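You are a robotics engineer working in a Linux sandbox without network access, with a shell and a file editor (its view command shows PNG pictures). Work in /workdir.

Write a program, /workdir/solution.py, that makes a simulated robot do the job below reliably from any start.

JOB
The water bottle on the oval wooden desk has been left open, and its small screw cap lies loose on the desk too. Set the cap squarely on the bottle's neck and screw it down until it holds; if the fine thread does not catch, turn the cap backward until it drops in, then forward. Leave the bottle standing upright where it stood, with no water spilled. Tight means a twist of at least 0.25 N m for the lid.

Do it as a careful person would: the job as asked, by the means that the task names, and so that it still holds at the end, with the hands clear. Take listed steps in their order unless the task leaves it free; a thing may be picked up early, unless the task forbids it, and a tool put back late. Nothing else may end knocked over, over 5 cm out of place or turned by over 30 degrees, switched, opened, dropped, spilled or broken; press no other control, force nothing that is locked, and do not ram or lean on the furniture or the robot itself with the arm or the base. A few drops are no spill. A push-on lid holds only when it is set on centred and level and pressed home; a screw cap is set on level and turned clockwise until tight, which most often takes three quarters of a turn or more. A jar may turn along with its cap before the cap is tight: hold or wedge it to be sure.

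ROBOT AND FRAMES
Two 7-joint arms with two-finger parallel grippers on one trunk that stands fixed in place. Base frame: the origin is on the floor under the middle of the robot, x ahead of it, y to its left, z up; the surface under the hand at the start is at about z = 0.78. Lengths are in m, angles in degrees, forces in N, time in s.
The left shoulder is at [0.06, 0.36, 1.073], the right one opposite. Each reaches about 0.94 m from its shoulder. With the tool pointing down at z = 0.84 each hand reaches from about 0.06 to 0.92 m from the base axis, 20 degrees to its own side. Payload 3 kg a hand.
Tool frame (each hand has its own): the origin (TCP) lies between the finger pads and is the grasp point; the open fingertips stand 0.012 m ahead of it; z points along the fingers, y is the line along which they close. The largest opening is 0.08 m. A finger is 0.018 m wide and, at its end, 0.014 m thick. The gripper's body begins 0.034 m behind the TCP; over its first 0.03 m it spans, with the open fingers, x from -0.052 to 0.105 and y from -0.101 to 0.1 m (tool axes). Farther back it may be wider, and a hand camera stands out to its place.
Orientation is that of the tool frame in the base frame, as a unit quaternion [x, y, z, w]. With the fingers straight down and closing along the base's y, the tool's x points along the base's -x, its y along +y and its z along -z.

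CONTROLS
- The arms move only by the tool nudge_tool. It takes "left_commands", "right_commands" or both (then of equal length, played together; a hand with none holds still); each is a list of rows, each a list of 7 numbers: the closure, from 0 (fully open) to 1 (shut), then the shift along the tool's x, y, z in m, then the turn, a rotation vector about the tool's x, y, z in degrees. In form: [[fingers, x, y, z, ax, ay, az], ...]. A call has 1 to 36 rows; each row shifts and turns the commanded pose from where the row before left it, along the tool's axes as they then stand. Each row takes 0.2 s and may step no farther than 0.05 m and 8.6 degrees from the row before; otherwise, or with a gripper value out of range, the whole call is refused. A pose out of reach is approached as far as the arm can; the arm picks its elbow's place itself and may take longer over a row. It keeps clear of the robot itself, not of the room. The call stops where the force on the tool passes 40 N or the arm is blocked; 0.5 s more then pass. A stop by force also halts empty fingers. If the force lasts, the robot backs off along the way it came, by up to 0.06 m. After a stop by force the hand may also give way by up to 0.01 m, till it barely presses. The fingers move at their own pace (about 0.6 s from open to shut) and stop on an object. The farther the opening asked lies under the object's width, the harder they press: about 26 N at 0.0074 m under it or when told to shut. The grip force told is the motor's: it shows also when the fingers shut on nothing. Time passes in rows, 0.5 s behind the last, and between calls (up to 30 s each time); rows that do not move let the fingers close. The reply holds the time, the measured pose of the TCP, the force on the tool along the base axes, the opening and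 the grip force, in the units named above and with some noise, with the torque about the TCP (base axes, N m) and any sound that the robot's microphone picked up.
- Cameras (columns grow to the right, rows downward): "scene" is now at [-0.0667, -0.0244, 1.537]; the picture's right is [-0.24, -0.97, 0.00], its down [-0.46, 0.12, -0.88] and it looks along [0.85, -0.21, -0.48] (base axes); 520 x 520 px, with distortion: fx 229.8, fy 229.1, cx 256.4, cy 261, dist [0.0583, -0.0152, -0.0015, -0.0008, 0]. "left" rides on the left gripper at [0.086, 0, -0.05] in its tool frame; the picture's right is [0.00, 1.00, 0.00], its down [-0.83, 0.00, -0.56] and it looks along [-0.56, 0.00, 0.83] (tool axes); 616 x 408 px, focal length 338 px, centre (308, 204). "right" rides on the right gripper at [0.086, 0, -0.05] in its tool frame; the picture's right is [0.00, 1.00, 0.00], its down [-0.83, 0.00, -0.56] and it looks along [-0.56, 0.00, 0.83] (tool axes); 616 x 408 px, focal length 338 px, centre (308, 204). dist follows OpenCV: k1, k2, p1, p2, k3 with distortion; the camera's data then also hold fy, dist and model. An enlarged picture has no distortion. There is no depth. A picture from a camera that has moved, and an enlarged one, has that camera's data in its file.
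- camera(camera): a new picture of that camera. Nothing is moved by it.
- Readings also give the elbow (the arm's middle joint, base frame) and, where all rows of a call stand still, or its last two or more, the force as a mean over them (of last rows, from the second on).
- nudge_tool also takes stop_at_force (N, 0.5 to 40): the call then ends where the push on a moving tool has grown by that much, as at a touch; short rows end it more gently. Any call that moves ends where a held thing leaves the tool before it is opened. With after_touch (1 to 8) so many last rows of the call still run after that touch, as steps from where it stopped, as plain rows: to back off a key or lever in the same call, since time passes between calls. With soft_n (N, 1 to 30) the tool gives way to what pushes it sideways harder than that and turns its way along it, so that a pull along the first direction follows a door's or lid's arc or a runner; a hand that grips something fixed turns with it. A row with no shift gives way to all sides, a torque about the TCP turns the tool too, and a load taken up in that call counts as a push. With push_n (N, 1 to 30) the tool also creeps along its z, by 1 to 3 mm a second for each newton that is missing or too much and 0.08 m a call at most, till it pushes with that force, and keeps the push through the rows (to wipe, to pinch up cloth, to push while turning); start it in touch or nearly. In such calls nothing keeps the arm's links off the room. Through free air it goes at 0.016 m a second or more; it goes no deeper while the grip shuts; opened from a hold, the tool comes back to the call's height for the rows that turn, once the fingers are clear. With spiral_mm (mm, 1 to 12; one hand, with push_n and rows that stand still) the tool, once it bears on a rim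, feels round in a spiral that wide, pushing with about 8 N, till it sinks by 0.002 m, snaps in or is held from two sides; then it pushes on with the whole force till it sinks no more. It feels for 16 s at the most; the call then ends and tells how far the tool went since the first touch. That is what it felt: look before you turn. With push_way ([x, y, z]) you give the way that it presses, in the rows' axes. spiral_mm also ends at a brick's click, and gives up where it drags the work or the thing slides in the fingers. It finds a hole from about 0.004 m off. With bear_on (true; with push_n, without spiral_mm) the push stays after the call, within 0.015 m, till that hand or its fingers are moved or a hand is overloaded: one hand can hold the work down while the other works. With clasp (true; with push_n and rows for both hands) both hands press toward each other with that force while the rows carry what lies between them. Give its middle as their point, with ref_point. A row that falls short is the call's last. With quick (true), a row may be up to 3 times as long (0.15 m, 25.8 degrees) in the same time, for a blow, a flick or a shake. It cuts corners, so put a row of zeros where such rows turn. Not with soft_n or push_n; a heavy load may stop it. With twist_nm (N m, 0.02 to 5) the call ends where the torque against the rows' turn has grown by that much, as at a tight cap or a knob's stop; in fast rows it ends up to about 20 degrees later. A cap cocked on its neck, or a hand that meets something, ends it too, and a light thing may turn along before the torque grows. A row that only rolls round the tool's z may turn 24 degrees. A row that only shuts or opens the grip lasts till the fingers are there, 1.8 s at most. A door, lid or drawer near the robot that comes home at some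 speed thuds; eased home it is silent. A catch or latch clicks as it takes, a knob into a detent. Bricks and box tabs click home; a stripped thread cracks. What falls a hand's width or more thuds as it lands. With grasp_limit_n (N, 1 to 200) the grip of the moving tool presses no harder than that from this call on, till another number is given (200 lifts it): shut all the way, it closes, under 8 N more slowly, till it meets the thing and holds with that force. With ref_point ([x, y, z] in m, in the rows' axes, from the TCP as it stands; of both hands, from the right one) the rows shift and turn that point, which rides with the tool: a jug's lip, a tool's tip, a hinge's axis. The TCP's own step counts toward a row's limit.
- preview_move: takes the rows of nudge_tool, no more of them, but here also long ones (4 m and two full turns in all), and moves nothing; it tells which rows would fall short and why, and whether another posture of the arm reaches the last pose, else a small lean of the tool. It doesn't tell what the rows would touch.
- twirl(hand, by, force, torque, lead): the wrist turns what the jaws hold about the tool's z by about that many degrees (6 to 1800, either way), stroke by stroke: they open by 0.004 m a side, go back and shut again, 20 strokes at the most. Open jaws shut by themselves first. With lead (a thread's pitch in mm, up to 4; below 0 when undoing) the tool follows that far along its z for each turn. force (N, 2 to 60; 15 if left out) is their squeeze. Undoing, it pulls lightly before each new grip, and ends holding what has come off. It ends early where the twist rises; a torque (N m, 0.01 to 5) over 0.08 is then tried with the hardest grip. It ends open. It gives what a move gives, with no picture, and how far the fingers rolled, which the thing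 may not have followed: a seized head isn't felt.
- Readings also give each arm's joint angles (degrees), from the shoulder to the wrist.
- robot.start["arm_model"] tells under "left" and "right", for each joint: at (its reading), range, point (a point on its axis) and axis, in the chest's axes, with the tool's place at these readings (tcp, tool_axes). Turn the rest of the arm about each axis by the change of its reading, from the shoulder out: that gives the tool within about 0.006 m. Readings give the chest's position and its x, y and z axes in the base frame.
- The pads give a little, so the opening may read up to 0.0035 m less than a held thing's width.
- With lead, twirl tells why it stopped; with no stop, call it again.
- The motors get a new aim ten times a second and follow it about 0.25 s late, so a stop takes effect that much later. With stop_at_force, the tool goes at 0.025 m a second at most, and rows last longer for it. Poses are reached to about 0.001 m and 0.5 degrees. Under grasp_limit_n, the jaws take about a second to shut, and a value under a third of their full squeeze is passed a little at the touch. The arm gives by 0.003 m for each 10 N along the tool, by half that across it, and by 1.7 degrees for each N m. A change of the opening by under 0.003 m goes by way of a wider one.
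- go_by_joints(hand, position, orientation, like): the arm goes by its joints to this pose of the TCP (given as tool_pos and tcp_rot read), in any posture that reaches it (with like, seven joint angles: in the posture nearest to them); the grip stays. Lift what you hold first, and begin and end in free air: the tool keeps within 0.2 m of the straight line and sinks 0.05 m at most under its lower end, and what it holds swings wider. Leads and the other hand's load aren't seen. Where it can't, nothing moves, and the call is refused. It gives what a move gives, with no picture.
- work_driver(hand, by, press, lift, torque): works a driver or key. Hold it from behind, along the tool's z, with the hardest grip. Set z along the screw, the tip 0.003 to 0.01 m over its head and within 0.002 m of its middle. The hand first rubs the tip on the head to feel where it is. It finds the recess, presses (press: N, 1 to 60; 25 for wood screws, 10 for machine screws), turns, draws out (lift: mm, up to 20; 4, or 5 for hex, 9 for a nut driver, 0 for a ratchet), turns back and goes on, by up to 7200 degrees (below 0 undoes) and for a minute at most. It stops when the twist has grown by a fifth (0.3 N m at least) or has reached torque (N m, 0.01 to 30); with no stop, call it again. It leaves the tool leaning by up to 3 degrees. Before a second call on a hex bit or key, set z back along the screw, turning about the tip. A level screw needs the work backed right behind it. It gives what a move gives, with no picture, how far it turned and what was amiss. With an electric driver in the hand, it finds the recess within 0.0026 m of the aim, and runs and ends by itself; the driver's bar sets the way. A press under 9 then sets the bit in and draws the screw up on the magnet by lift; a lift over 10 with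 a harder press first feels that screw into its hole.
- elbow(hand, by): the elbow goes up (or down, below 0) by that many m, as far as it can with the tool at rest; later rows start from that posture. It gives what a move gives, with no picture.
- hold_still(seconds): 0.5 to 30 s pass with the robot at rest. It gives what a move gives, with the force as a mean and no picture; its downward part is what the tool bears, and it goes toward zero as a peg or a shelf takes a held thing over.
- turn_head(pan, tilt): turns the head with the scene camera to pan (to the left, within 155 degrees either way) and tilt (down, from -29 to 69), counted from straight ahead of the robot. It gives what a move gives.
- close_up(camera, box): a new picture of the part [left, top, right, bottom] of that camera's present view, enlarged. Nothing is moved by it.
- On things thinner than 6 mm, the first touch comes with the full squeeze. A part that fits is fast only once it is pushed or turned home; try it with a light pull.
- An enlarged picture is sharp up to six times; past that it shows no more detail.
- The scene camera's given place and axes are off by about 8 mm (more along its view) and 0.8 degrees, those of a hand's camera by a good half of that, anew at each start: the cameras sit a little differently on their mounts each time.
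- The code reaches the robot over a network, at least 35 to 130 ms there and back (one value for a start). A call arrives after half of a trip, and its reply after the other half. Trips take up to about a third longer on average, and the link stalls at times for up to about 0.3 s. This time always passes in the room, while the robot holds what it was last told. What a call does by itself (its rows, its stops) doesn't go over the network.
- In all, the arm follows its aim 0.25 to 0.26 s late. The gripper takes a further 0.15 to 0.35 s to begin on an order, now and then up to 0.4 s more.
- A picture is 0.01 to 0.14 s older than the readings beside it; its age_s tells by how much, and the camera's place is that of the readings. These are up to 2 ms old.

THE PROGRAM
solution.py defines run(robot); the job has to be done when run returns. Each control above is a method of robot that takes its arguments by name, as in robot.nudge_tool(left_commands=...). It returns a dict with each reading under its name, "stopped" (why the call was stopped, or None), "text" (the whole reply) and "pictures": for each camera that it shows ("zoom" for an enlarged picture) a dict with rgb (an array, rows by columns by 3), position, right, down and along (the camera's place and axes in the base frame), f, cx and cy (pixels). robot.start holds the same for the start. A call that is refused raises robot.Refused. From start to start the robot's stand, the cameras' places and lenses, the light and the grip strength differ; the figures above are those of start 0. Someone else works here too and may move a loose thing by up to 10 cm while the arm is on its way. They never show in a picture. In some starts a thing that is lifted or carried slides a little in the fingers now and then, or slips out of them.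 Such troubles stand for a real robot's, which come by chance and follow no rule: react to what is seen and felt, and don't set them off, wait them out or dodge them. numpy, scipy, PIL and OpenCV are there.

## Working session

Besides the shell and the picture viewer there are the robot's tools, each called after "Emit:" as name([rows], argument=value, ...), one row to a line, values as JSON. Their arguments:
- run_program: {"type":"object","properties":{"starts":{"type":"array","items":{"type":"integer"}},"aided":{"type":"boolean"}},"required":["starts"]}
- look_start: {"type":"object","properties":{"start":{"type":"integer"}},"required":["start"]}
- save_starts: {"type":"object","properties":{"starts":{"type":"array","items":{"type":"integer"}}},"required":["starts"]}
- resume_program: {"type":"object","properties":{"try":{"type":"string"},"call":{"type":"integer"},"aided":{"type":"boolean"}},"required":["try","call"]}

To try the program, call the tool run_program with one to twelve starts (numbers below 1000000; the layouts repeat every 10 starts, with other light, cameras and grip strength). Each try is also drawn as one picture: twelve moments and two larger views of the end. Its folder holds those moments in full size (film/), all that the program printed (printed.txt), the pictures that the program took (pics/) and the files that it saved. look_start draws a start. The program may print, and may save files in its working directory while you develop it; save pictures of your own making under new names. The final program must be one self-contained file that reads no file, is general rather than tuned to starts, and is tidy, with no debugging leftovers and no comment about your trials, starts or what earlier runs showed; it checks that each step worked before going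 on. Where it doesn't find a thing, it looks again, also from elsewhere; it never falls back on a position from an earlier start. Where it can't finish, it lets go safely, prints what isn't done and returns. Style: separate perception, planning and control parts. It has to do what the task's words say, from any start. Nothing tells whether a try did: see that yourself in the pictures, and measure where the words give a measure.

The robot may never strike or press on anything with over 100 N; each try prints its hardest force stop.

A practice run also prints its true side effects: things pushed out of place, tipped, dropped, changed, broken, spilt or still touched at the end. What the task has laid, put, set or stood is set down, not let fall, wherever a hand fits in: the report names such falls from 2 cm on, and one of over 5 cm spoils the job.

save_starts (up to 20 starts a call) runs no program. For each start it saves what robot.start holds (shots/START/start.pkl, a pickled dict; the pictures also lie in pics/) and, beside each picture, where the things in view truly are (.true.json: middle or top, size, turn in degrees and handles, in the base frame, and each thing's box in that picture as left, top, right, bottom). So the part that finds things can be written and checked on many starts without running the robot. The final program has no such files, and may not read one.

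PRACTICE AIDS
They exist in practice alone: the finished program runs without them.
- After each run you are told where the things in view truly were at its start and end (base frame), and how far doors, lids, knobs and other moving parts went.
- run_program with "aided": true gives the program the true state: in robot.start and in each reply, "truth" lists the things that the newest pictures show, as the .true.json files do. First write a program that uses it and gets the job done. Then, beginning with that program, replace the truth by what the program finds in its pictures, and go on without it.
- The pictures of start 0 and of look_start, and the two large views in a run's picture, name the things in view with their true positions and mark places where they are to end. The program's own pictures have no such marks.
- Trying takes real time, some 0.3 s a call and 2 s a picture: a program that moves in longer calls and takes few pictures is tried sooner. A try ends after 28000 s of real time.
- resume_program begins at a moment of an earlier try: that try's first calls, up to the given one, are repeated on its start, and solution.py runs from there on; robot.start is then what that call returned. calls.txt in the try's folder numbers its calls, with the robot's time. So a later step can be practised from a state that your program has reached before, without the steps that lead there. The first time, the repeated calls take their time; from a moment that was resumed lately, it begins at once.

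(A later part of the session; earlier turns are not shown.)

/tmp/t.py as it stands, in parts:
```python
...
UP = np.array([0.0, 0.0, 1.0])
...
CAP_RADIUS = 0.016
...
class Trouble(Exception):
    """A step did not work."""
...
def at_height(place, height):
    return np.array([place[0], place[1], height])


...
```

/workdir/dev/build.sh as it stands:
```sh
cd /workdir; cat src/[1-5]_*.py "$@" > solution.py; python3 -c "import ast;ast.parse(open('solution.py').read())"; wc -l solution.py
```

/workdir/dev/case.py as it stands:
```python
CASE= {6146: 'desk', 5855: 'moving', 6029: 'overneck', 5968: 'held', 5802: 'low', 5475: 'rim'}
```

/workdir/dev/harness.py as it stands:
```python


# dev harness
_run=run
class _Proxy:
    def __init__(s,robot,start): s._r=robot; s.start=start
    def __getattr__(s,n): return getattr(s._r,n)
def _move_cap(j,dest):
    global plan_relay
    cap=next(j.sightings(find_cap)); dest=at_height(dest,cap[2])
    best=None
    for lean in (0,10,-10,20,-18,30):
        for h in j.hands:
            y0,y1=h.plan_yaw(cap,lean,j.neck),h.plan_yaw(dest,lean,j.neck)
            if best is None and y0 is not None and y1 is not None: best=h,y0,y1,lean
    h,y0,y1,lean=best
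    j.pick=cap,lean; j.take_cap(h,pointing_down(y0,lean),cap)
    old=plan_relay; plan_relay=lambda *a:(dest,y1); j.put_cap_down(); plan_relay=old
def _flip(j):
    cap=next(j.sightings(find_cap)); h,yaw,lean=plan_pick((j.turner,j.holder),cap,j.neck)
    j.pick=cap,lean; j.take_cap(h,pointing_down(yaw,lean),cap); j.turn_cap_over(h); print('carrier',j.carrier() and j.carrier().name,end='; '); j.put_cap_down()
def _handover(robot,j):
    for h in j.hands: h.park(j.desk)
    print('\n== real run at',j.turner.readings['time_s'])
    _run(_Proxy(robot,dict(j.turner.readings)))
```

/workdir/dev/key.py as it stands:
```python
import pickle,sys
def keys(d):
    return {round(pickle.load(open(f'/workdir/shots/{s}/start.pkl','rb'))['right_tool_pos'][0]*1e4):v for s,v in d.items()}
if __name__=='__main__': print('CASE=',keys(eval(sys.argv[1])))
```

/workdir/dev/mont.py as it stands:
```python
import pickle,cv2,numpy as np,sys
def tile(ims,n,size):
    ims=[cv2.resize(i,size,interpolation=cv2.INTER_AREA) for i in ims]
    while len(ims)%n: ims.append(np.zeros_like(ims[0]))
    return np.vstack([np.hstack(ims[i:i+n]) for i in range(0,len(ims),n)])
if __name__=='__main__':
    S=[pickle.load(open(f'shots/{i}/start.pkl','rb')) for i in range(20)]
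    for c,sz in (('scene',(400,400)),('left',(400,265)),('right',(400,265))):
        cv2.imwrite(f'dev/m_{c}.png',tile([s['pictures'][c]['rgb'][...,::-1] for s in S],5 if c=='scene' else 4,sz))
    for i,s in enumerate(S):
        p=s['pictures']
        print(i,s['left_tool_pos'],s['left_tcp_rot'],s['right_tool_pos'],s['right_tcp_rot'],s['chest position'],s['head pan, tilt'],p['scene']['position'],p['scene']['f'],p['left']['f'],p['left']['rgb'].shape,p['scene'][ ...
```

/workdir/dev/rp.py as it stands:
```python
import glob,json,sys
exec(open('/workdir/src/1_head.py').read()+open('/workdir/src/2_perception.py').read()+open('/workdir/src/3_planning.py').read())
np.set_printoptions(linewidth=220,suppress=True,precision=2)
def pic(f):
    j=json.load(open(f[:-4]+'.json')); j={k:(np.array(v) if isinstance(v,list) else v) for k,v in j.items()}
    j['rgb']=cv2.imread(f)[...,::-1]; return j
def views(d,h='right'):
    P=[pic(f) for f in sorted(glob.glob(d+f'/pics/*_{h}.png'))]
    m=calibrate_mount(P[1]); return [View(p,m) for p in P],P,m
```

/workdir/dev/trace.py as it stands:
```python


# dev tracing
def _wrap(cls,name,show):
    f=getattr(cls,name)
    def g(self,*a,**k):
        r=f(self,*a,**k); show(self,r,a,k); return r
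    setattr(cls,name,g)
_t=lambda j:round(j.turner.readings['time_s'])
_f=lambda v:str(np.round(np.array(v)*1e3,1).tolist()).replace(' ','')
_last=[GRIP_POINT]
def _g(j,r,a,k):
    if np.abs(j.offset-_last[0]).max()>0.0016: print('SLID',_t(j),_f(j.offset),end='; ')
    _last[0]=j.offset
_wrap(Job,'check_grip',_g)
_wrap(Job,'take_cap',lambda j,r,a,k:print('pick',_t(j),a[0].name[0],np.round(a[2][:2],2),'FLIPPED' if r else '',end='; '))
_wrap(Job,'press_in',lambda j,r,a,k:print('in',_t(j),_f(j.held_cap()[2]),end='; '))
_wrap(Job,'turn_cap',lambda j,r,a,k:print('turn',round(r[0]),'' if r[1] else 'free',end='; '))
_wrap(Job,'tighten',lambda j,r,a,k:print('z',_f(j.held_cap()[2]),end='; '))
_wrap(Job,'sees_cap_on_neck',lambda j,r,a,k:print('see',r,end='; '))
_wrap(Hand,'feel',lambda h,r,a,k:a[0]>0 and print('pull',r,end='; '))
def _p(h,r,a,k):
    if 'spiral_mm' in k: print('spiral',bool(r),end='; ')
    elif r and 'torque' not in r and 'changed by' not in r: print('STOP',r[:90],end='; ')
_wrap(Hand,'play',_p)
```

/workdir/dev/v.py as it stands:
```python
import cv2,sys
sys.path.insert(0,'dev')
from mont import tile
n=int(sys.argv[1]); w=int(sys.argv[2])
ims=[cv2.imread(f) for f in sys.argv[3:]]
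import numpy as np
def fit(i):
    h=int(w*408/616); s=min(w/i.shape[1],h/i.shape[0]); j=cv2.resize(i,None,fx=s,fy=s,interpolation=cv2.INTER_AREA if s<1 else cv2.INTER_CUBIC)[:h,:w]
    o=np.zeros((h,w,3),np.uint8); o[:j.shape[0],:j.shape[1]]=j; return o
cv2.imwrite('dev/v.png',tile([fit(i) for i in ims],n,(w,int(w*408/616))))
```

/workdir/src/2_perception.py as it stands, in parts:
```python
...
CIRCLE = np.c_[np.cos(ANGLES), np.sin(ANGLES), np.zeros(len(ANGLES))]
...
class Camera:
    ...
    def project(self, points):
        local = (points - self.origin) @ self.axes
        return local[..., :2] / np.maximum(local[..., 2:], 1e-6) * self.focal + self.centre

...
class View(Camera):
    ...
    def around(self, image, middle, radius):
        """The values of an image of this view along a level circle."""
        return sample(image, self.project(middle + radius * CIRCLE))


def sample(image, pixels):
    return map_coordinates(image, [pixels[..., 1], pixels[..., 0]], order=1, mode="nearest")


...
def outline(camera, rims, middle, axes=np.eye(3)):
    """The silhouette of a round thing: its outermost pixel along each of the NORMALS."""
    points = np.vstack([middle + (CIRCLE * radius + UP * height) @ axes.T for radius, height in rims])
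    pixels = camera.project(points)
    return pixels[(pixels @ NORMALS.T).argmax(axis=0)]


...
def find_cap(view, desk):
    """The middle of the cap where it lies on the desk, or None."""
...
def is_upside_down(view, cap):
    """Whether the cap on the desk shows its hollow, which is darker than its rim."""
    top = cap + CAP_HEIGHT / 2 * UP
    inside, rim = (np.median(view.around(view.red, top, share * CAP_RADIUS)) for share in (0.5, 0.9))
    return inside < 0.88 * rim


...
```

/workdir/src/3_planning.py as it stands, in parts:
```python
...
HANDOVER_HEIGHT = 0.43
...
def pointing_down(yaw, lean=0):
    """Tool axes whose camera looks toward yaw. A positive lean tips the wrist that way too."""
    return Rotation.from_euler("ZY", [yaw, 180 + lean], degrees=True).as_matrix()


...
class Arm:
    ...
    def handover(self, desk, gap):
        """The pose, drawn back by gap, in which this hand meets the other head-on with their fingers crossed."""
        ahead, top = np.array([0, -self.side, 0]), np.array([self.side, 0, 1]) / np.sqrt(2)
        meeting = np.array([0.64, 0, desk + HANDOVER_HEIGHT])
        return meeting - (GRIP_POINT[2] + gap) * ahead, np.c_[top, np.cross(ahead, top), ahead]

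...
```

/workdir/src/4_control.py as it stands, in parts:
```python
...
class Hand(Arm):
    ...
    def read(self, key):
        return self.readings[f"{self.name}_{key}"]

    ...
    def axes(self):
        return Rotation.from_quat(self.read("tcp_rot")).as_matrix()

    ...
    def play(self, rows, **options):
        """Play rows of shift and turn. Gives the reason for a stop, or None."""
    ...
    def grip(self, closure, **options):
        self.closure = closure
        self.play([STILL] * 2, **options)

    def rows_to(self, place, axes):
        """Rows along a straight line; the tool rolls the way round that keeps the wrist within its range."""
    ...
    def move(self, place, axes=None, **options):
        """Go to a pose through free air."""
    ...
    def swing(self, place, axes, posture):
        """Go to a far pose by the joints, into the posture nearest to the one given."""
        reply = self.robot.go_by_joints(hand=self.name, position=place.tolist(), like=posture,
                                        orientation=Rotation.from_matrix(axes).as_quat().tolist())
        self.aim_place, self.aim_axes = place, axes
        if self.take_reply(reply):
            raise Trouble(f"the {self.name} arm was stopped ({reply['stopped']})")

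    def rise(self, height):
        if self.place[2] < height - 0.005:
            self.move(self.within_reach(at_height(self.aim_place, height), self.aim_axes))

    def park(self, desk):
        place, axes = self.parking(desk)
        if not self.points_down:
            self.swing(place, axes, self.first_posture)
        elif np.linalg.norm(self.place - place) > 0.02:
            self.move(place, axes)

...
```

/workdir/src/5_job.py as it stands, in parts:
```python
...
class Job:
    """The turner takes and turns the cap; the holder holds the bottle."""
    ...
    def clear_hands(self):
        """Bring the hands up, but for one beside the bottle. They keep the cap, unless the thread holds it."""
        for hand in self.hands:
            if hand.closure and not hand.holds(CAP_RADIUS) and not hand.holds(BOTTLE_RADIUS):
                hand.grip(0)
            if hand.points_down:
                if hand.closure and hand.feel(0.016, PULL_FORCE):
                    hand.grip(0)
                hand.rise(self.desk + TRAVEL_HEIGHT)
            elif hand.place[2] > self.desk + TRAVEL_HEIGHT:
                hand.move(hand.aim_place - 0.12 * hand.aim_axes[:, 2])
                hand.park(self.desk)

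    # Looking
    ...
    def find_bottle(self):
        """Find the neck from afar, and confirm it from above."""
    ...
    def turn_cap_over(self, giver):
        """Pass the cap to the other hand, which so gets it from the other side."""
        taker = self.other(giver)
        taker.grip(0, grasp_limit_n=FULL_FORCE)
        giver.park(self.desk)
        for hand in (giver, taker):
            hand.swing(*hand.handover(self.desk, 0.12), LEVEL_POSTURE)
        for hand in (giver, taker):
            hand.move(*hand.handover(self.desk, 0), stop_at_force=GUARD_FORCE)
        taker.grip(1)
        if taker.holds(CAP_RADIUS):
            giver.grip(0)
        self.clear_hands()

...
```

```bash
cd /workdir && python3 - <<'E'
def sub(f,a,b):
    s=open(f).read(); assert s.count(a)==1,(f,a,s.count(a)); open(f,'w').write(s.replace(a,b))
J='src/5_job.py'
sub(J,'''                hand.move(hand.aim_place - 0.12 * hand.aim_axes[:, 2])
                hand.park(self.desk)
''','''                hand.move(hand.aim_place - 0.16 * hand.aim_axes[:, 2])
                hand.swing(hand.aim_place, pointing_down(0), hand.first_posture)
''')
sub(J,'''        giver.park(self.desk)
''','''        giver.rise(self.desk + HANDOVER_HEIGHT)
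''')
sub('src/3_planning.py','[0.64, 0, desk','[0.69, 0, desk')
E
cd dev; cat > ev12.py <<'E'
from rp import *
import re
def stats(v,c):
    top=c+UP*0.0065; a,b=(np.median(v.around(v.red,top,s*CAP_RADIUS)) for s in (0.5,0.9))
    on,ar=(outline(v,((r,0),),c) for r in (0.0128,0.0248))
    return a/b, np.median(sample(v.red,on))/np.median(v.red), b/np.median(v.red), np.median(sample(v.tint,on)-sample(v.tint,ar))
old=is_yellow
for d in sorted(glob.glob('/workdir/runs/024_*')+glob.glob('/workdir/runs/023_start0')):
    V,P,m=views(d); is_yellow=lambda *a:True
    rows=[]
    for i,v in enumerate(V[:24]):
        c=find_cap(v,0.78)
        if c is not None and 0.5<c[0]<0.9 and -0.02<c[1]<0.2: rows.append((v.tool_place[2]-0.78,*stats(v,c)))
    rows=np.array(rows); U=rows[:,1]<0.88
    print(d[-7:],len(rows),'up ratio %.2f-%.2f br %.2f rim %.2f tint %.2f'%(rows[~U,1].min(),rows[~U,1].max(),rows[~U,2].min(),rows[~U,3].min(),rows[~U,4].min()))
    if U.any(): print('    down h',rows[U,0],'ratio',rows[U,1],'br',rows[U,2],'rim',rows[U,3].min().round(2),'tint',rows[U,4].min().round(2))
E
python3 ev12.py
```

```text
_start0 20 up ratio 0.89-1.22 br 0.89 rim 0.91 tint 0.17
    down h [0.28 0.37 0.26 0.13 0.05 0.02] ratio [0.86 0.84 0.65 0.7  0.71 0.61] br [0.91 0.9  0.83 0.81 0.9  1.28] rim 0.88 tint 0.16
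_start1 15 up ratio 0.90-1.24 br 0.84 rim 0.84 tint 0.15
    down h [0.26 0.13 0.05 0.01] ratio [0.68 0.62 0.75 0.51] br [0.91 0.81 0.79 1.17] rim 1.04 tint 0.13
_start2 20 up ratio 1.10-1.21 br 1.34 rim 1.22 tint 0.19
    down h [0.37 0.28 0.37 0.26 0.13 0.05 0.02] ratio [0.75 0.79 0.67 0.68 0.63 0.72 0.6 ] br [0.92 0.84 0.98 0.84 0.81 0.85 1.14] rim 0.91 tint 0.12
start29 20 up ratio 0.89-1.23 br 0.92 rim 0.95 tint 0.13
    down h [0.37 0.37 0.26 0.13 0.05 0.02] ratio [0.78 0.78 0.65 0.64 0.75 0.62] br [0.91 0.91 0.9  0.85 0.93 1.16] rim 1.01 tint 0.13
_start3 20 up ratio 0.88-1.24 br 0.93 rim 0.92 tint 0.16
    down h [0.28 0.26 0.13 0.05 0.02] ratio [0.86 0.63 0.66 0.71 0.61] br [0.99 0.96 0.9  0.88 1.23] rim 0.98 tint 0.14
start40 8 up ratio 1.15-1.22 br 1.29 rim 1.14 tint 0.19
_start5 20 up ratio 1.10-1.25 br 1.33 rim 1.18 tint 0.19
    down h [0.37 0.28 0.37 0.26 0.13 0.05 0.02] ratio [0.73 0.82 0.66 0.67 0.63 0.68 0.57] br [0.89 0.88 0.91 0.84 0.84 0.89 1.16] rim 0.94 tint 0.12
_start6 20 up ratio 1.09-1.18 br 1.25 rim 1.12 tint 0.18
    down h [0.37 0.28 0.37 0.26 0.13 0.05 0.02] ratio [0.75 0.78 0.73 0.76 0.67 0.78 0.74] br [0.86 0.87 0.85 0.85 0.85 0.93 1.16] rim 1.01 tint 0.12
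_start8 21 up ratio 0.90-1.27 br 1.05 rim 0.98 tint 0.17
    down h [0.28 0.26 0.13 0.05 0.02] ratio [0.84 0.65 0.65 0.61 0.51] br [1.02 1.08 0.96 1.01 1.29] rim 1.0 tint 0.14
```

```bash
cd /workdir && sed -i 's/return inside < 0.88 \* rim/return inside < 0.9 * rim/' src/2_perception.py && cat > dev/hB.py <<'E'
def _once(cls,name,before=None,after=None,nth=1):
    f=getattr(cls,name); n=[0]
    def g(self,*a,**k):
        n[0]+=1; me=n[0]==nth
        if me and before: before(self)
        r=f(self,*a,**k)
        if me and after: after(self)
        return r
    setattr(cls,name,g)
def _drop(j):
    h=j.turner; h.grip(0.8-0.25); h.grip(1); print('DROP at',_f(h.place),end='; ')
def _fail(j): raise Trouble('test')
def run(robot):
    global plan_roles, find_cap, pointing_down
    case=CASE[round(robot.start['right_tool_pos'][0]*1e4)]; print('case',case)
    if case=='desk': _once(Job,'take_cap',after=_drop)
    if case=='moving':
        def d(j):
            h=j.turner; rows=h.rows_to(at_height(j.neck,1.043),h.aim_axes); h.play(rows[:1]); h.closure=0.55; h.play(rows[1:]); h.grip(1)
        _once(Job,'take_cap',after=d)
    if case=='overneck': _once(Job,'check_neck',after=_drop)
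    if case=='held': _once(Job,'hold_bottle',after=_drop)
    if case=='low': _once(Job,'press_in',before=_drop)
    if case=='rim':
        def d(j): j.turner.move(j.turner.aim_place+[0.003,0,-0.002]); _drop(j)
        _once(Job,'press_in',before=d)
    if case=='seated': _once(Job,'press_in',after=_fail)
    if case=='screw': _once(Job,'screw_down',after=_fail)
    if case=='end': _once(Job,'inspect',after=_fail)
    if case=='mirror':
        pr=plan_roles; plan_roles=lambda arms,neck:sorted(arms,key=lambda a:-a.side)
    if case=='false':
        fc=find_cap; n=[0]
        def find_cap(v,d):
            r=fc(v,d); n[0]+=r is not None
            return r+[-0.03,0.05,0] if n[0]<=2 and r is not None else r
    if case.startswith('tilt'):
        tc=Job.take_cap; n=[0]
        def g(j,h,axes,cap):
            n[0]+=1
            return tc(j,h,axes@Rotation.from_euler('y',float(case[4:]),degrees=True).as_matrix() if n[0]==1 else axes,cap)
        Job.take_cap=g
    if case=='flip':
        j=Job(robot); j.find_bottle()
        try: _flip(j)
        except Trouble as t: print('harness',str(t)[:60]); j.clear_hands()
        return _handover(robot,j)
    if case.startswith('at'):
        j=Job(robot); j.find_bottle(); _move_cap(j,np.array(eval(case[2:]))); return _handover(robot,j)
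    _run(robot)
E
python3 dev/key.py "{2:'overneck',3:'held',4:'low',5:'rim',6:'seated',7:'screw',0:'mirror',9:'false',10:'tilt8',11:'tilt4',12:'end',13:'flip'}" > dev/case.py; sh dev/build.sh dev/trace.py dev/harness.py dev/hB.py dev/case.py; cat dev/case.py
```

```text
1017 solution.py
CASE= {6029: 'overneck', 5968: 'held', 5802: 'low', 5475: 'rim', 5820: 'seated', 5787: 'screw', 6146: 'mirror', 6628: 'false', 5394: 'tilt8', 5750: 'tilt4', 5602: 'end', 4886: 'flip'}
```

Emit:
run_program(starts=[2,3,4,5,6,7,0,9,10,11,12,13])

```text
start 2: the program ran to its end; ended at 120 s after 70 calls; force stops 0; side effects: none; picture: runs/025_start2/film.png
truly, at the start (base frame, m): water bottle middle [0.71, -0.1, 0.886], turned 0.0 degrees; lid middle [0.68, 0.05, 0.786], turned 0.0 degrees
truly, at the end (base frame, m): water bottle middle [0.716, -0.091, 0.886], turned 1.0 degrees; lid middle [0.716, -0.091, 0.99], turned -145.0 degrees; desk drawer middle [0.695, -0.241, 0.661], slid to 0.0 (shut 0.0, open 0.3)
truly, parts that move: desk drawer slides from 0 (shut) to 300 (open) mm: 0 at the start, 0 to 0 on the way, 0 at the end; laptop lid turns from 0 (shut) to 125 (open) degrees: -0 at the start, -0 to -0 on the way, -0 at the end
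case overneck
pick 40 r [0.68 0.05] ; DROP at [710.6,-100.6,1041.6]; Trouble: the cap is not in the fingers.
see True; in 81 993.2; turn 3 ; turn 254 ; z 989.1; see True; Done: the cap is screwed down with 0.40 N m, and the bottle stands in its place.

start 3: the program ran to its end; ended at 240 s after 119 calls; force stops 0; side effects: none; picture: runs/025_start3/film.png
truly, at the start (base frame, m): water bottle middle [0.71, -0.05, 0.886], turned 0.0 degrees; lid middle [0.68, 0.1, 0.786], turned 0.0 degrees
truly, at the end (base frame, m): water bottle middle [0.708, -0.05, 0.886], turned 5.0 degrees; lid middle [0.708, -0.05, 0.99], turned -140.0 degrees; desk drawer middle [0.695, -0.191, 0.661], slid to 0.0 (shut 0.0, open 0.3)
truly, parts that move: desk drawer slides from 0 (shut) to 300 (open) mm: 0 at the start, 0 to 0 on the way, 0 at the end; laptop lid turns from 0 (shut) to 125 (open) degrees: -0 at the start, -0 to -0 on the way, -0 at the end
case held
pick 43 r [0.68 0.1 ] ; DROP at [707.5,-51.7,1043.2]; Trouble: the cap is not in the fingers.
see True; Trouble: the cap does not sit squarely in the fingers.
pull False; pick 162 r [0.68 0.1 ] ; in 199 992.3; turn 4 ; turn 253 ; z 986.9; see True; Done: the cap is screwed down with 0.41 N m, and the bottle stands in its place.

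start 4: the program ran to its end; ended at 734 s after 353 calls; force stops 0; side effects: water/cap is still touched; picture: runs/025_start4/film.png
truly, at the start (base frame, m): water bottle middle [0.76, -0.1, 0.886], turned 0.0 degrees
truly, at the end (base frame, m): water bottle middle [0.758, -0.101, 0.886], turned 2.0 degrees; lid middle [0.503, -0.462, 1.142], turned -41.0 degrees
truly, parts that move: desk drawer slides from 0 (shut) to 300 (open) mm: 0 at the start, 0 to 0 on the way, 0 at the end; laptop lid turns from 0 (shut) to 125 (open) degrees: -0 at the start, -0 to -0 on the way, -0 at the end
case low
pick 38 r [0.73 0.05] ; DROP at [756.9,-99.4,1018.9]; Trouble: the cap is not in the fingers.
see True; Trouble: the cap does not sit squarely in the fingers.
pull False; Trouble: the cap was not found.
see False; Trouble: the cap was not found.
see False; Trouble: the cap was not found.
see False; Trouble: the cap was not found.
see False; Trouble: the cap was not found.
see False; Trouble: the cap was not found.
Not done: the cap is not screwed tight on the bottle.

start 5: the program ran to its end; ended at 221 s after 114 calls; force stops 0; side effects: none; picture: runs/025_start5/film.png
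truly, at the start (base frame, m): water bottle middle [0.71, -0.1, 0.886], turned 0.0 degrees; lid middle [0.68, 0.05, 0.786], turned 0.0 degrees
truly, at the end (base frame, m): water bottle middle [0.711, -0.099, 0.886], turned 2.0 degrees; lid middle [0.711, -0.099, 0.99], turned -47.0 degrees; desk drawer middle [0.695, -0.241, 0.661], slid to 0.0 (shut 0.0, open 0.3)
truly, parts that move: desk drawer slides from 0 (shut) to 300 (open) mm: 0 at the start, 0 to 0 on the way, 0 at the end; laptop lid turns from 0 (shut) to 125 (open) degrees: -0 at the start, -0 to -0 on the way, -0 at the end
case rim
pick 40 r [0.68 0.05] ; DROP at [713.3,-100.5,1010.7]; Trouble: the cap does not sit squarely in the fingers.
pull False; pick 147 r [0.69 0.05] ; in 180 993.4; turn 4 ; turn 255 ; z 988.4; see True; Done: the cap is screwed down with 0.38 N m, and the bottle stands in its place.

start 6: the program ran to its end; ended at 222 s after 112 calls; force stops 0; side effects: none; picture: runs/025_start6/film.png
truly, at the start (base frame, m): water bottle middle [0.71, -0.05, 0.886], turned 0.0 degrees
truly, at the end (base frame, m): water bottle middle [0.71, -0.049, 0.886], turned 2.0 degrees; lid middle [0.71, -0.049, 0.99], turned -47.0 degrees; desk drawer middle [0.695, -0.191, 0.661], slid to 0.0 (shut 0.0, open 0.3)
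truly, parts that move: desk drawer slides from 0 (shut) to 300 (open) mm: 0 at the start, 0 to 0 on the way, 0 at the end; laptop lid turns from 0 (shut) to 125 (open) degrees: -0 at the start, -0 to -0 on the way, -0 at the end
case seated
pick 38 r [0.68 0.1 ] ; in 72 993.2; Trouble: test.
pull False; pick 146 r [0.68 0.1 ] ; in 181 993.3; turn 4 ; turn 254 ; z 988.4; see True; Done: the cap is screwed down with 0.45 N m, and the bottle stands in its place.

start 7: the program ran to its end; ended at 135 s after 75 calls; force stops 0; side effects: none; picture: runs/025_start7/film.png
truly, at the start (base frame, m): water bottle middle [0.76, -0.1, 0.886], turned 0.0 degrees; lid middle [0.73, 0.05, 0.786], turned 0.0 degrees
truly, at the end (base frame, m): water bottle middle [0.759, -0.101, 0.886], turned 4.0 degrees; lid middle [0.759, -0.101, 0.99], turned -45.0 degrees; desk drawer middle [0.745, -0.241, 0.661], slid to 0.0 (shut 0.0, open 0.3)
truly, parts that move: desk drawer slides from 0 (shut) to 300 (open) mm: 0 at the start, 0 to 0 on the way, 0 at the end; laptop lid turns from 0 (shut) to 125 (open) degrees: -0 at the start, -0 to -0 on the way, -0 at the end
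case screw
pick 40 r [0.73 0.05] ; in 74 993.4; turn 3 ; turn 253 ; Trouble: test.
pull True; see True; in 115 990.4; turn 1 ; turn 9 ; z 990.3; see True; Done: the cap is screwed down with 0.41 N m, and the bottle stands in its place.

start 0: the program ran to its end; ended at 119 s after 67 calls; force stops 0; side effects: none; picture: runs/025_start0/film.png
truly, at the start (base frame, m): water bottle middle [0.71, -0.05, 0.886], turned 0.0 degrees
truly, at the end (base frame, m): water bottle middle [0.709, -0.05, 0.886], turned 1.0 degrees; lid middle [0.709, -0.05, 0.99], turned 26.0 degrees; desk drawer middle [0.695, -0.191, 0.661], slid to 0.0 (shut 0.0, open 0.3)
truly, parts that move: desk drawer slides from 0 (shut) to 300 (open) mm: 0 at the start, 0 to 0 on the way, 0 at the end; laptop lid turns from 0 (shut) to 125 (open) degrees: -0 at the start, -0 to -0 on the way, -0 at the end
case mirror
pick 43 l [0.68 0.1 ] ; SLID 45 [0.0,0.0,10.5]; in 73 995.7; turn 8 ; turn 253 ; z 987.8; see True; Done: the cap is screwed down with 0.41 N m, and the bottle stands in its place.

start 9: the program ran to its end; ended at 140 s after 78 calls; force stops 0; side effects: none; picture: runs/025_start9/film.png
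truly, at the start (base frame, m): water bottle middle [0.71, -0.05, 0.886], turned 0.0 degrees; lid middle [0.68, 0.1, 0.786], turned 0.0 degrees
truly, at the end (base frame, m): water bottle middle [0.712, -0.05, 0.886], turned 5.0 degrees; lid middle [0.712, -0.05, 0.99], turned -45.0 degrees; desk drawer middle [0.695, -0.191, 0.661], slid to 0.0 (shut 0.0, open 0.3)
truly, parts that move: desk drawer slides from 0 (shut) to 300 (open) mm: 0 at the start, 0 to 0 on the way, 0 at the end; laptop lid turns from 0 (shut) to 125 (open) degrees: -0 at the start, -0 to -0 on the way, -0 at the end
case false
Trouble: the cap is not where it was.
see False; pick 66 r [0.68 0.1 ] ; in 100 993.0; turn 3 ; turn 254 ; z 988.4; see True; Done: the cap is screwed down with 0.41 N m, and the bottle stands in its place.

start 10: the program ran to its end; ended at 185 s after 92 calls; force stops 0; side effects: none; picture: runs/025_start10/film.png
truly, at the start (base frame, m): water bottle middle [0.71, -0.05, 0.886], turned 0.0 degrees
truly, at the end (base frame, m): water bottle middle [0.709, -0.049, 0.886], turned 5.0 degrees; lid middle [0.709, -0.049, 0.99], turned -48.0 degrees; desk drawer middle [0.695, -0.191, 0.661], slid to 0.0 (shut 0.0, open 0.3)
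truly, parts that move: desk drawer slides from 0 (shut) to 300 (open) mm: 0 at the start, 0 to 0 on the way, 0 at the end; laptop lid turns from 0 (shut) to 125 (open) degrees: -0 at the start, -0 to -0 on the way, -0 at the end
case tilt8
pick 37 r [0.68 0.1 ] ; Trouble: the cap does not sit squarely in the fingers.
pull False; pick 102 r [0.68 0.1 ] ; SLID 106 [0.0,0.0,6.1]; SLID 128 [0.6,0.0,8.5]; spiral True; in 143 993.5; turn 4 ; turn 253 ; z 988.1; see True; Done: the cap is screwed down with 0.42 N m, and the bottle stands in its place.

start 11: the program ran to its end; ended at 114 s after 64 calls; force stops 0; side effects: none; picture: runs/025_start11/film.png
truly, at the start (base frame, m): water bottle middle [0.76, -0.1, 0.886], turned 0.0 degrees; lid middle [0.73, 0.05, 0.786], turned 0.0 degrees
truly, at the end (base frame, m): water bottle middle [0.763, -0.088, 0.886], turned 12.0 degrees; lid middle [0.763, -0.088, 0.99], turned -27.0 degrees; desk drawer middle [0.745, -0.241, 0.661], slid to 0.0 (shut 0.0, open 0.3)
truly, parts that move: desk drawer slides from 0 (shut) to 300 (open) mm: 0 at the start, 0 to 0 on the way, 0 at the end; laptop lid turns from 0 (shut) to 125 (open) degrees: -0 at the start, -0 to -0 on the way, -0 at the end
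case tilt4
pick 39 r [0.73 0.05] ; spiral True; in 73 993.2; turn 4 ; turn 253 ; z 987.9; see True; Done: the cap is screwed down with 0.40 N m, and the bottle stands in its place.

start 12: the program ran to its end; ended at 239 s after 145 calls; force stops 0; side effects: none; picture: runs/025_start12/film.png
truly, at the start (base frame, m): water bottle middle [0.71, -0.1, 0.886], turned 0.0 degrees
truly, at the end (base frame, m): water bottle middle [0.713, -0.1, 0.886], turned 19.0 degrees; lid middle [0.713, -0.1, 0.99], turned -31.0 degrees; desk drawer middle [0.695, -0.241, 0.661], slid to 0.0 (shut 0.0, open 0.3)
truly, parts that move: desk drawer slides from 0 (shut) to 300 (open) mm: 0 at the start, 0 to 0 on the way, 0 at the end; laptop lid turns from 0 (shut) to 125 (open) degrees: -0 at the start, -0 to -0 on the way, -0 at the end
case end
pick 38 r [0.68 0.05] ; SLID 42 [1.8,-0.0,9.8]; spiral True; in 74 993.2; turn 3 ; turn 254 ; z 989.2; see True; Trouble: test.
see True; Trouble: the left hand was stopped (stopped in row 4 (left hand): the force on the tool changed by as much as was asked; the commanded pose now lies on the row's line, as far along as the tool got).
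see True; Trouble: the left hand was stopped (stopped in row 4 (left hand): the force on the tool changed by as much as was asked; the commanded pose now lies on the row's line, as far along as the tool got).
see True; Trouble: the left hand was stopped (stopped in row 4 (left hand): the force on the tool changed by as much as was asked; the commanded pose now lies on the row's line, as far along as the tool got).
see True; Trouble: the left hand was stopped (stopped in row 3 (left hand): the force on the tool changed by as much as was asked; the commanded pose now lies on the row's line, as far along as the tool got).
see True; Trouble: the cap does not sit squarely in the fingers.
pull True; see True; Trouble: the cap does not sit squarely in the fingers.
pull True; see True; Trouble: the cap does not sit squarely in the fingers.
pull True; Not done: the cap is not screwed tight on the bottle.

start 13: the program crashed; ended at 70 s after 33 calls; force stops 0; side effects: water/cap is still touched; picture: runs/025_start13/film.png
truly, at the start (base frame, m): water bottle middle [0.71, -0.05, 0.886], turned 0.0 degrees
truly, at the end (base frame, m): water bottle middle [0.71, -0.05, 0.886], turned 0.0 degrees; lid middle [0.691, 0.159, 1.211], turned 0.0 degrees
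truly, parts that move: desk drawer slides from 0 (shut) to 300 (open) mm: 0 at the start, 0 to 0 on the way, 0 at the end
case flip
pick 38 r [0.68 0.1 ] ; Traceback (most recent call last):
  File "<frozen runpy>", line 203, in _run_module_as_main
  File "<frozen runpy>", line 88, in _run_code
  File "solution.py", line 1011, in run
    try: _flip(j)
         ~~~~~^^^
  File "solution.py", line 962, in _flip
    j.pick=cap,lean; j.take_cap(h,pointing_down(yaw,lean),cap); j.turn_cap_over(h); print('carrier',j.carrier() and j.carrier().name,end='; '); j.put_cap_down()
                                                                ~~~~~~~~~~~~~~~^^^
  File "solution.py", line 744, in turn_cap_over
    self.clear_hands()
    ~~~~~~~~~~~~~~~~^^
  File "solution.py", line 616, in clear_hands
    hand.swing(hand.aim_place, pointing_down(0), hand.first_posture)
    ~~~~~~~~~~^^^^^^^^^^^^^^^^^^^^^^^^^^^^^^^^^^^^^^^^^^^^^^^^^^^^^^
  File "solution.py", line 519, in swing
    reply = self.robot.go_by_joints(hand=self.name, position=place.tolist(), like=posture,
                                    orientation=Rotation.from_matrix(axes).as_quat().tolist())
    return self._answer()
           ~~~~~~~~~~~~^^
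Refused: it found no way there; nothing moved
```

```bash
cd /workdir && ls runs/025_start4/pics | grep png | tr '\n' ' ' | cut -c1-500; echo; ls runs/025_start12/pics | grep png | tr '\n' ' '; echo; sed -n 60,100p runs/025_start12/calls.txt | tr '\n' ';'
```

```text
000_left.png 000_right.png 000_scene.png 003_right.png 006_right.png 008_right.png 012_right.png 015_right.png 017_right.png 022_right.png 029_right.png 031_right.png 034_right.png 036_right.png 042_right.png 044_right.png 051_right.png 056_right.png 064_right.png 075_right.png 077_right.png 079_right.png 082_right.png 084_right.png 087_right.png 089_right.png 092_right.png 094_right.png 097_right.png 099_right.png 101_right.png 105_left.png 107_left.png 110_left.png 112_left.png 114_left.png 11

000_left.png 000_right.png 000_scene.png 003_right.png 006_right.png 008_right.png 012_right.png 015_right.png 017_right.png 022_right.png 029_right.png 031_right.png 034_right.png 036_right.png 042_right.png 044_right.png 049_right.png 052_right.png 082_right.png 084_right.png 087_right.png 089_right.png 091_right.png 095_right.png 097_right.png 099_right.png 102_right.png 105_right.png 107_right.png 110_right.png 112_right.png 116_right.png 118_right.png 120_right.png 122_right.png 126_right.png 128_right.png 130_right.png 133_right.png 142_right.png 148_right.png 155_right.png 160_right.png 167_right.png 
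60 107.9 s nudge_tool;61 109.2 s nudge_tool;62 111.0 s nudge_tool;63 113.0 s nudge_tool;64 114.5 s nudge_tool;65 114.6 s camera;66 115.8 s nudge_tool;67 115.8 s camera;68 117.6 s nudge_tool;69 117.7 s camera;70 119.7 s nudge_tool;71 119.7 s camera;72 123.5 s nudge_tool;73 123.6 s camera;74 126.9 s nudge_tool;75 128.7 s nudge_tool;76 128.7 s camera;77 130.5 s nudge_tool;78 130.6 s camera;79 132.4 s nudge_tool;80 132.4 s camera;81 136.2 s nudge_tool;82 136.3 s camera;83 139.6 s nudge_tool;84 141.4 s nudge_tool;85 141.4 s camera;86 143.2 s nudge_tool;87 143.3 s camera;88 145.1 s nudge_tool;89 145.1 s camera;90 148.9 s nudge_tool;91 149.0 s camera;92 152.4 s nudge_tool;93 154.1 s nudge_tool;94 154.2 s camera;95 156.0 s nudge_tool;96 156.0 s camera;97 157.8 s nudge_tool;98 157.9 s camera;99 161.7 s nudge_tool;100 161.7 s camera;
```

```bash
cd /workdir && a=runs/025_start4/pics; b=runs/025_start12/pics; python3 dev/v.py 3 420 $a/044_right.png $a/051_right.png $a/056_right.png $a/064_right.png $a/075_right.png $b/082_right.png $b/091_right.png $b/130_right.png $b/142_right.png
```

```text
(no output)
```

View /workdir/dev/v.png

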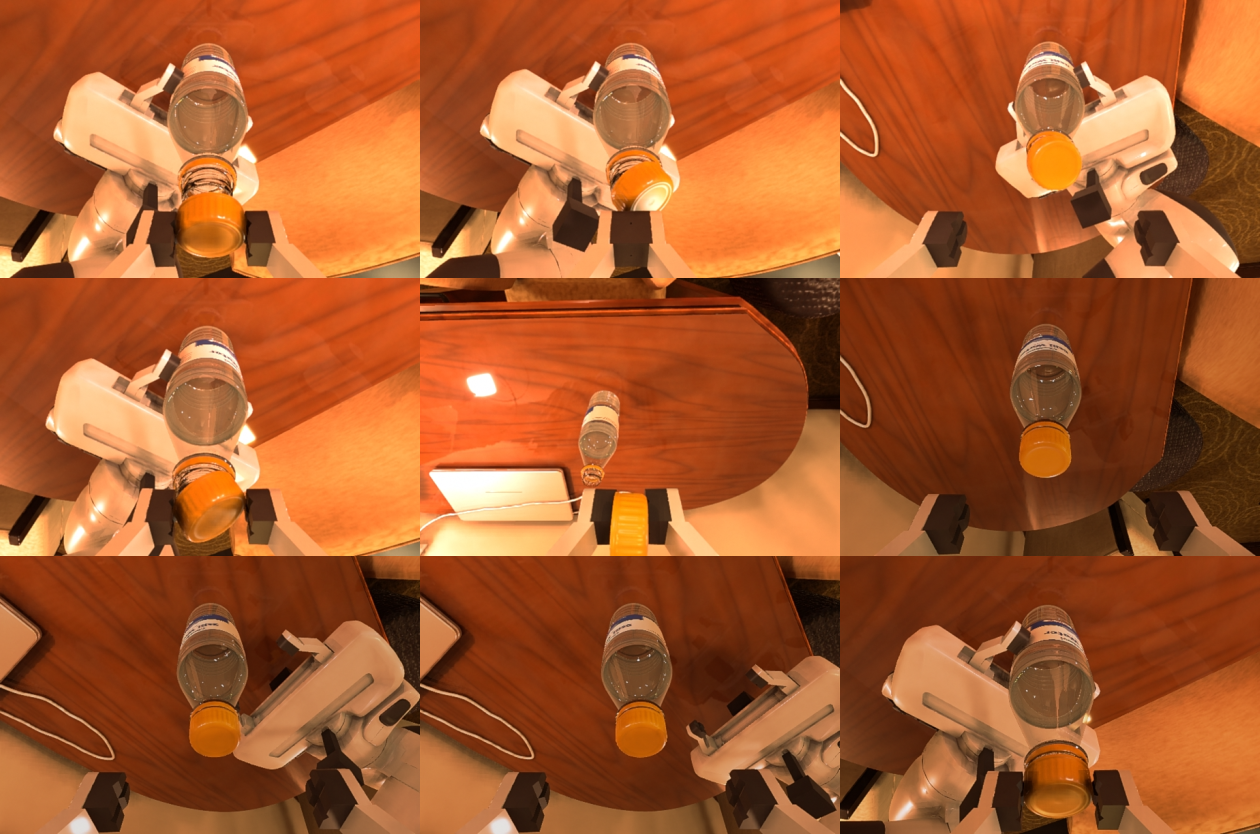

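```bash
cd /workdir && cat > solution.py <<'E'
import numpy as np
def run(robot):
    s=robot.start
    print({k:s[k] for k in ('left_tool_pos','left_tcp_rot','left_width','left_wrist_force','left_ft_torque','right_tool_pos','stopped')})
    r=robot.camera(camera='right'); print([(t['name'],t.get('middle')) for t in r['truth']] if isinstance(r['truth'],list) else r['truth'])
E
```

```text
(no output)
```

Emit:
resume_program(try="025_start12", call=74, aided=true)

```text
start 12: the program ran to its end; ended at 125 s after 1 calls; force stops 0; side effects: none; picture: runs/026_start12/film.png
truly, at the start (base frame, m): water bottle middle [0.71, -0.1, 0.886], turned 0.0 degrees
truly, at the end (base frame, m): water bottle middle [0.711, -0.099, 0.886], turned 2.0 degrees; lid middle [0.711, -0.099, 0.99], turned -47.0 degrees; desk drawer middle [0.695, -0.241, 0.661], slid to 0.0 (shut 0.0, open 0.3); laptop charger cord middle [1.048, -0.295, 0.795]; desk chair middle [0.634, -0.178, 0.444], turned 0.0 degrees; laptop lid middle [1.006, -0.393, 0.795], turned to -0.0 degrees (shut 0.0, open 125.0); laptop middle [1.006, -0.393, 0.786], turned 0.0 degrees
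truly, parts that move: desk drawer slides from 0 (shut) to 300 (open) mm: 0 at the start, 0 to 0 on the way, 0 at the end; laptop lid turns from 0 (shut) to 125 (open) degrees: -0 at the start, -0 to -0 on the way, -0 at the end
{'left_tool_pos': [0.7099, -0.0968, 0.8801], 'left_tcp_rot': [0.569, -0.418, 0.571, 0.419], 'left_width': 0.0798, 'left_wrist_force': [-0.1, 0.0, -0.5], 'left_ft_torque': [0.0, 0.01, -0.01], 'right_tool_pos': [0.7096, -0.1009, 1.0425], 'stopped': None}
[('water bottle', None), ('lid', None), ('desk drawer', None), ('laptop charger cord', None), ('desk chair', None), ('laptop lid', None), ('laptop', None)]
```

Emit:
resume_program(try="025_start12", call=59, aided=true)

```text
start 12: the program ran to its end; ended at 104 s after 1 calls; force stops 0; side effects: water is still touched; picture: runs/027_start12/film.png
truly, at the start (base frame, m): water bottle middle [0.71, -0.1, 0.886], turned 0.0 degrees
truly, at the end (base frame, m): water bottle middle [0.711, -0.099, 0.886], turned 2.0 degrees; lid middle [0.711, -0.1, 0.99], turned -47.0 degrees; desk drawer middle [0.695, -0.241, 0.661], slid to 0.0 (shut 0.0, open 0.3); laptop charger cord middle [1.048, -0.295, 0.795]; desk chair middle [0.634, -0.178, 0.444], turned 0.0 degrees; laptop lid middle [1.006, -0.393, 0.795], turned to -0.0 degrees (shut 0.0, open 125.0); laptop middle [1.006, -0.393, 0.786], turned 0.0 degrees
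truly, parts that move: desk drawer slides from 0 (shut) to 300 (open) mm: 0 at the start, 0 to 0 on the way, 0 at the end; laptop lid turns from 0 (shut) to 125 (open) degrees: -0 at the start, -0 to -0 on the way, -0 at the end
{'left_tool_pos': [0.7098, -0.0964, 0.8798], 'left_tcp_rot': [0.569, -0.418, 0.571, 0.419], 'left_width': 0.0594, 'left_wrist_force': [-0.5, -0.1, -0.5], 'left_ft_torque': [-0.03, 0.0, 0.0], 'right_tool_pos': [0.7108, -0.0996, 0.9975], 'stopped': None}
[('water bottle', None), ('lid', None), ('desk drawer', None), ('laptop charger cord', None), ('desk chair', None), ('laptop lid', None), ('laptop', None)]
```

```bash
cd /workdir && cat > solution.py <<'E'
import numpy as np
def run(robot):
    s=robot.start
    for i in range(7):
        r=robot.nudge_tool(left_commands=[[0,0,0,0.001,0,0,0]]+[[0]*7]*3)
        print(r['left_tool_pos'],r['left_wrist_force'],r['left_ft_torque'])
    for i in range(4):
        robot.nudge_tool(left_commands=[[0,0,0,-0.03,0,0,0]]*2+[[0]*7]*2)
        r=robot.nudge_tool(left_commands=[[0,0,0,0.026,0,0,0]]*2+[[0]*7]*2,stop_at_force=3); print(r['left_tool_pos'],r['stopped'])
        robot.nudge_tool(left_commands=[[0,0,0,0.008,0,0,0]]*(i<0)+[[0]*7]*2)
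E
```

```text
(no output)
```

Emit:
resume_program(try="025_start12", call=74)

```text
start 12: the program ran to its end; ended at 156 s after 19 calls; force stops 0; side effects: none; picture: runs/028_start12/film.png
truly, at the start (base frame, m): water bottle middle [0.71, -0.1, 0.886], turned 0.0 degrees
truly, at the end (base frame, m): water bottle middle [0.711, -0.1, 0.886], turned 2.0 degrees; lid middle [0.711, -0.1, 0.99], turned -47.0 degrees; desk drawer middle [0.695, -0.241, 0.661], slid to 0.0 (shut 0.0, open 0.3); laptop charger cord middle [1.048, -0.295, 0.795]; desk chair middle [0.634, -0.178, 0.444], turned 0.0 degrees; laptop lid middle [1.006, -0.393, 0.795], turned to -0.0 degrees (shut 0.0, open 125.0)
truly, parts that move: desk drawer slides from 0 (shut) to 300 (open) mm: 0 at the start, 0 to 0 on the way, 0 at the end; laptop lid turns from 0 (shut) to 125 (open) degrees: -0 at the start, -0 to -0 on the way, -0 at the end
[0.7108, -0.0979, 0.8801] [0.4, 0.4, -0.4] [0.02, -0.01, -0.02]
[0.7106, -0.099, 0.8794] [-0.5, 0.0, -0.4] [0.02, 0.0, 0.01]
[0.7106, -0.099, 0.8794] [0.4, 0.8, 0.2] [-0.03, 0.0, -0.01]
[0.7112, -0.1006, 0.8796] [0.7, 0.2, -0.5] [0.01, -0.01, 0.0]
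[0.7112, -0.1006, 0.8795] [0.3, 0.1, 0.2] [-0.01, 0.0, 0.01]
[0.7119, -0.1019, 0.8797] [-0.2, -0.2, -0.4] [-0.01, 0.0, 0.0]
[0.7127, -0.1026, 0.8799] [-1.1, 1.0, -0.5] [0.01, 0.01, -0.02]
[0.7104, -0.0958, 0.8799] None
[0.7071, -0.0867, 0.8796] None
[0.7056, -0.0797, 0.8803] None
[0.7024, -0.0724, 0.8794] None
```

```bash
cd /workdir && cat > solution.py <<'E'
import numpy as np
def run(robot):
    s=robot.start; print(s['left_tool_pos'],s['left_joint angles'],s['text'][:150])
    for i in range(4):
        r=robot.nudge_tool(left_commands=[[0,0,0,0.03,0,0,0]]*2+[[0]*7]*2,stop_at_force=3); print(r['left_tool_pos'],r['left_wrist_force'],r['right_wrist_force'],r['left_elbow'],r['stopped'])
        robot.nudge_tool(left_commands=[[0,0,0,-0.03,0,0,0]]*2+[[0]*7]*2)
E
```

```text
(no output)
```

Emit:
resume_program(try="025_start12", call=72)

```text
start 12: the program ran to its end; ended at 140 s after 8 calls; force stops 0; side effects: none; picture: runs/029_start12/film.png
truly, at the start (base frame, m): water bottle middle [0.71, -0.1, 0.886], turned 0.0 degrees
truly, at the end (base frame, m): water bottle middle [0.711, -0.099, 0.886], turned 2.0 degrees; lid middle [0.711, -0.099, 0.99], turned -47.0 degrees; desk drawer middle [0.695, -0.241, 0.661], slid to 0.0 (shut 0.0, open 0.3); desk chair middle [0.634, -0.178, 0.444], turned 0.0 degrees; laptop charger cord middle [1.048, -0.295, 0.795]
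truly, parts that move: desk drawer slides from 0 (shut) to 300 (open) mm: 0 at the start, 0 to 0 on the way, 0 at the end; laptop lid turns from 0 (shut) to 125 (open) degrees: -0 at the start, -0 to -0 on the way, -0 at the end
[0.692, -0.0392, 0.8795] [6.5, 49.2, 18.4, 97.5, 115.7, 60.5, 23.2] time_s: 121.1
left_tool_pos: [0.692, -0.0392, 0.8795]
left_tcp_rot: [0.569, -0.418, 0.571, 0.419]
left_wrist_force: [-0.1, 0.0, -0.5]
left_mean force:
[0.7103, -0.0966, 0.88] [0.4, 0.4, -0.4] [0.0, 0.0, 0.3] [0.3509, 0.2724, 1.1907] None
[0.7105, -0.0975, 0.8794] [0.6, 0.4, 0.3] [-0.5, -0.2, -0.3] [0.352, 0.2703, 1.1929] None
[0.7094, -0.0962, 0.8801] [0.2, 0.3, 0.1] [-1.4, -0.2, -0.2] [0.3508, 0.2749, 1.1897] None
[0.7103, -0.0959, 0.8795] [0.6, 0.4, -0.2] [-1.0, 0.1, -0.4] [0.3534, 0.2706, 1.1924] None
```

```bash
cd /workdir/dev && cat > ev13.py <<'E'
from rp import *
d='/workdir/runs/025_start12'; V,P,m=views(d); F=sorted(glob.glob(d+'/pics/*_right.png')); print(m*1e3)
out=[]
for name in ('029','036','082','091','095','099','112','122','130'):
    i=[k for k,f in enumerate(F) if f.endswith(name+'_right.png')][0]; v=V[i]; im=np.ascontiguousarray(P[i]['rgb'][...,::-1])
    for r,z in ((0.0142,0.9965),(0.032,0.93),(0.032,0.785)):
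        for p in v.project(np.array([0.711,-0.099,z])+r*CIRCLE[::3]): cv2.circle(im,tuple(int(x) for x in np.round(p)),1,(0,255,0),-1)
    cv2.putText(im,name,(150,60),0,0.8,(255,255,255),2); out.append(im[30:400,130:560])
cv2.imwrite('v.png',np.vstack([np.hstack(out[k:k+3]) for k in (0,3,6)]))
E
python3 ev13.py
```

```text
[-3.12 -1.22 -2.08  0.55  0.46 14.  ]
```

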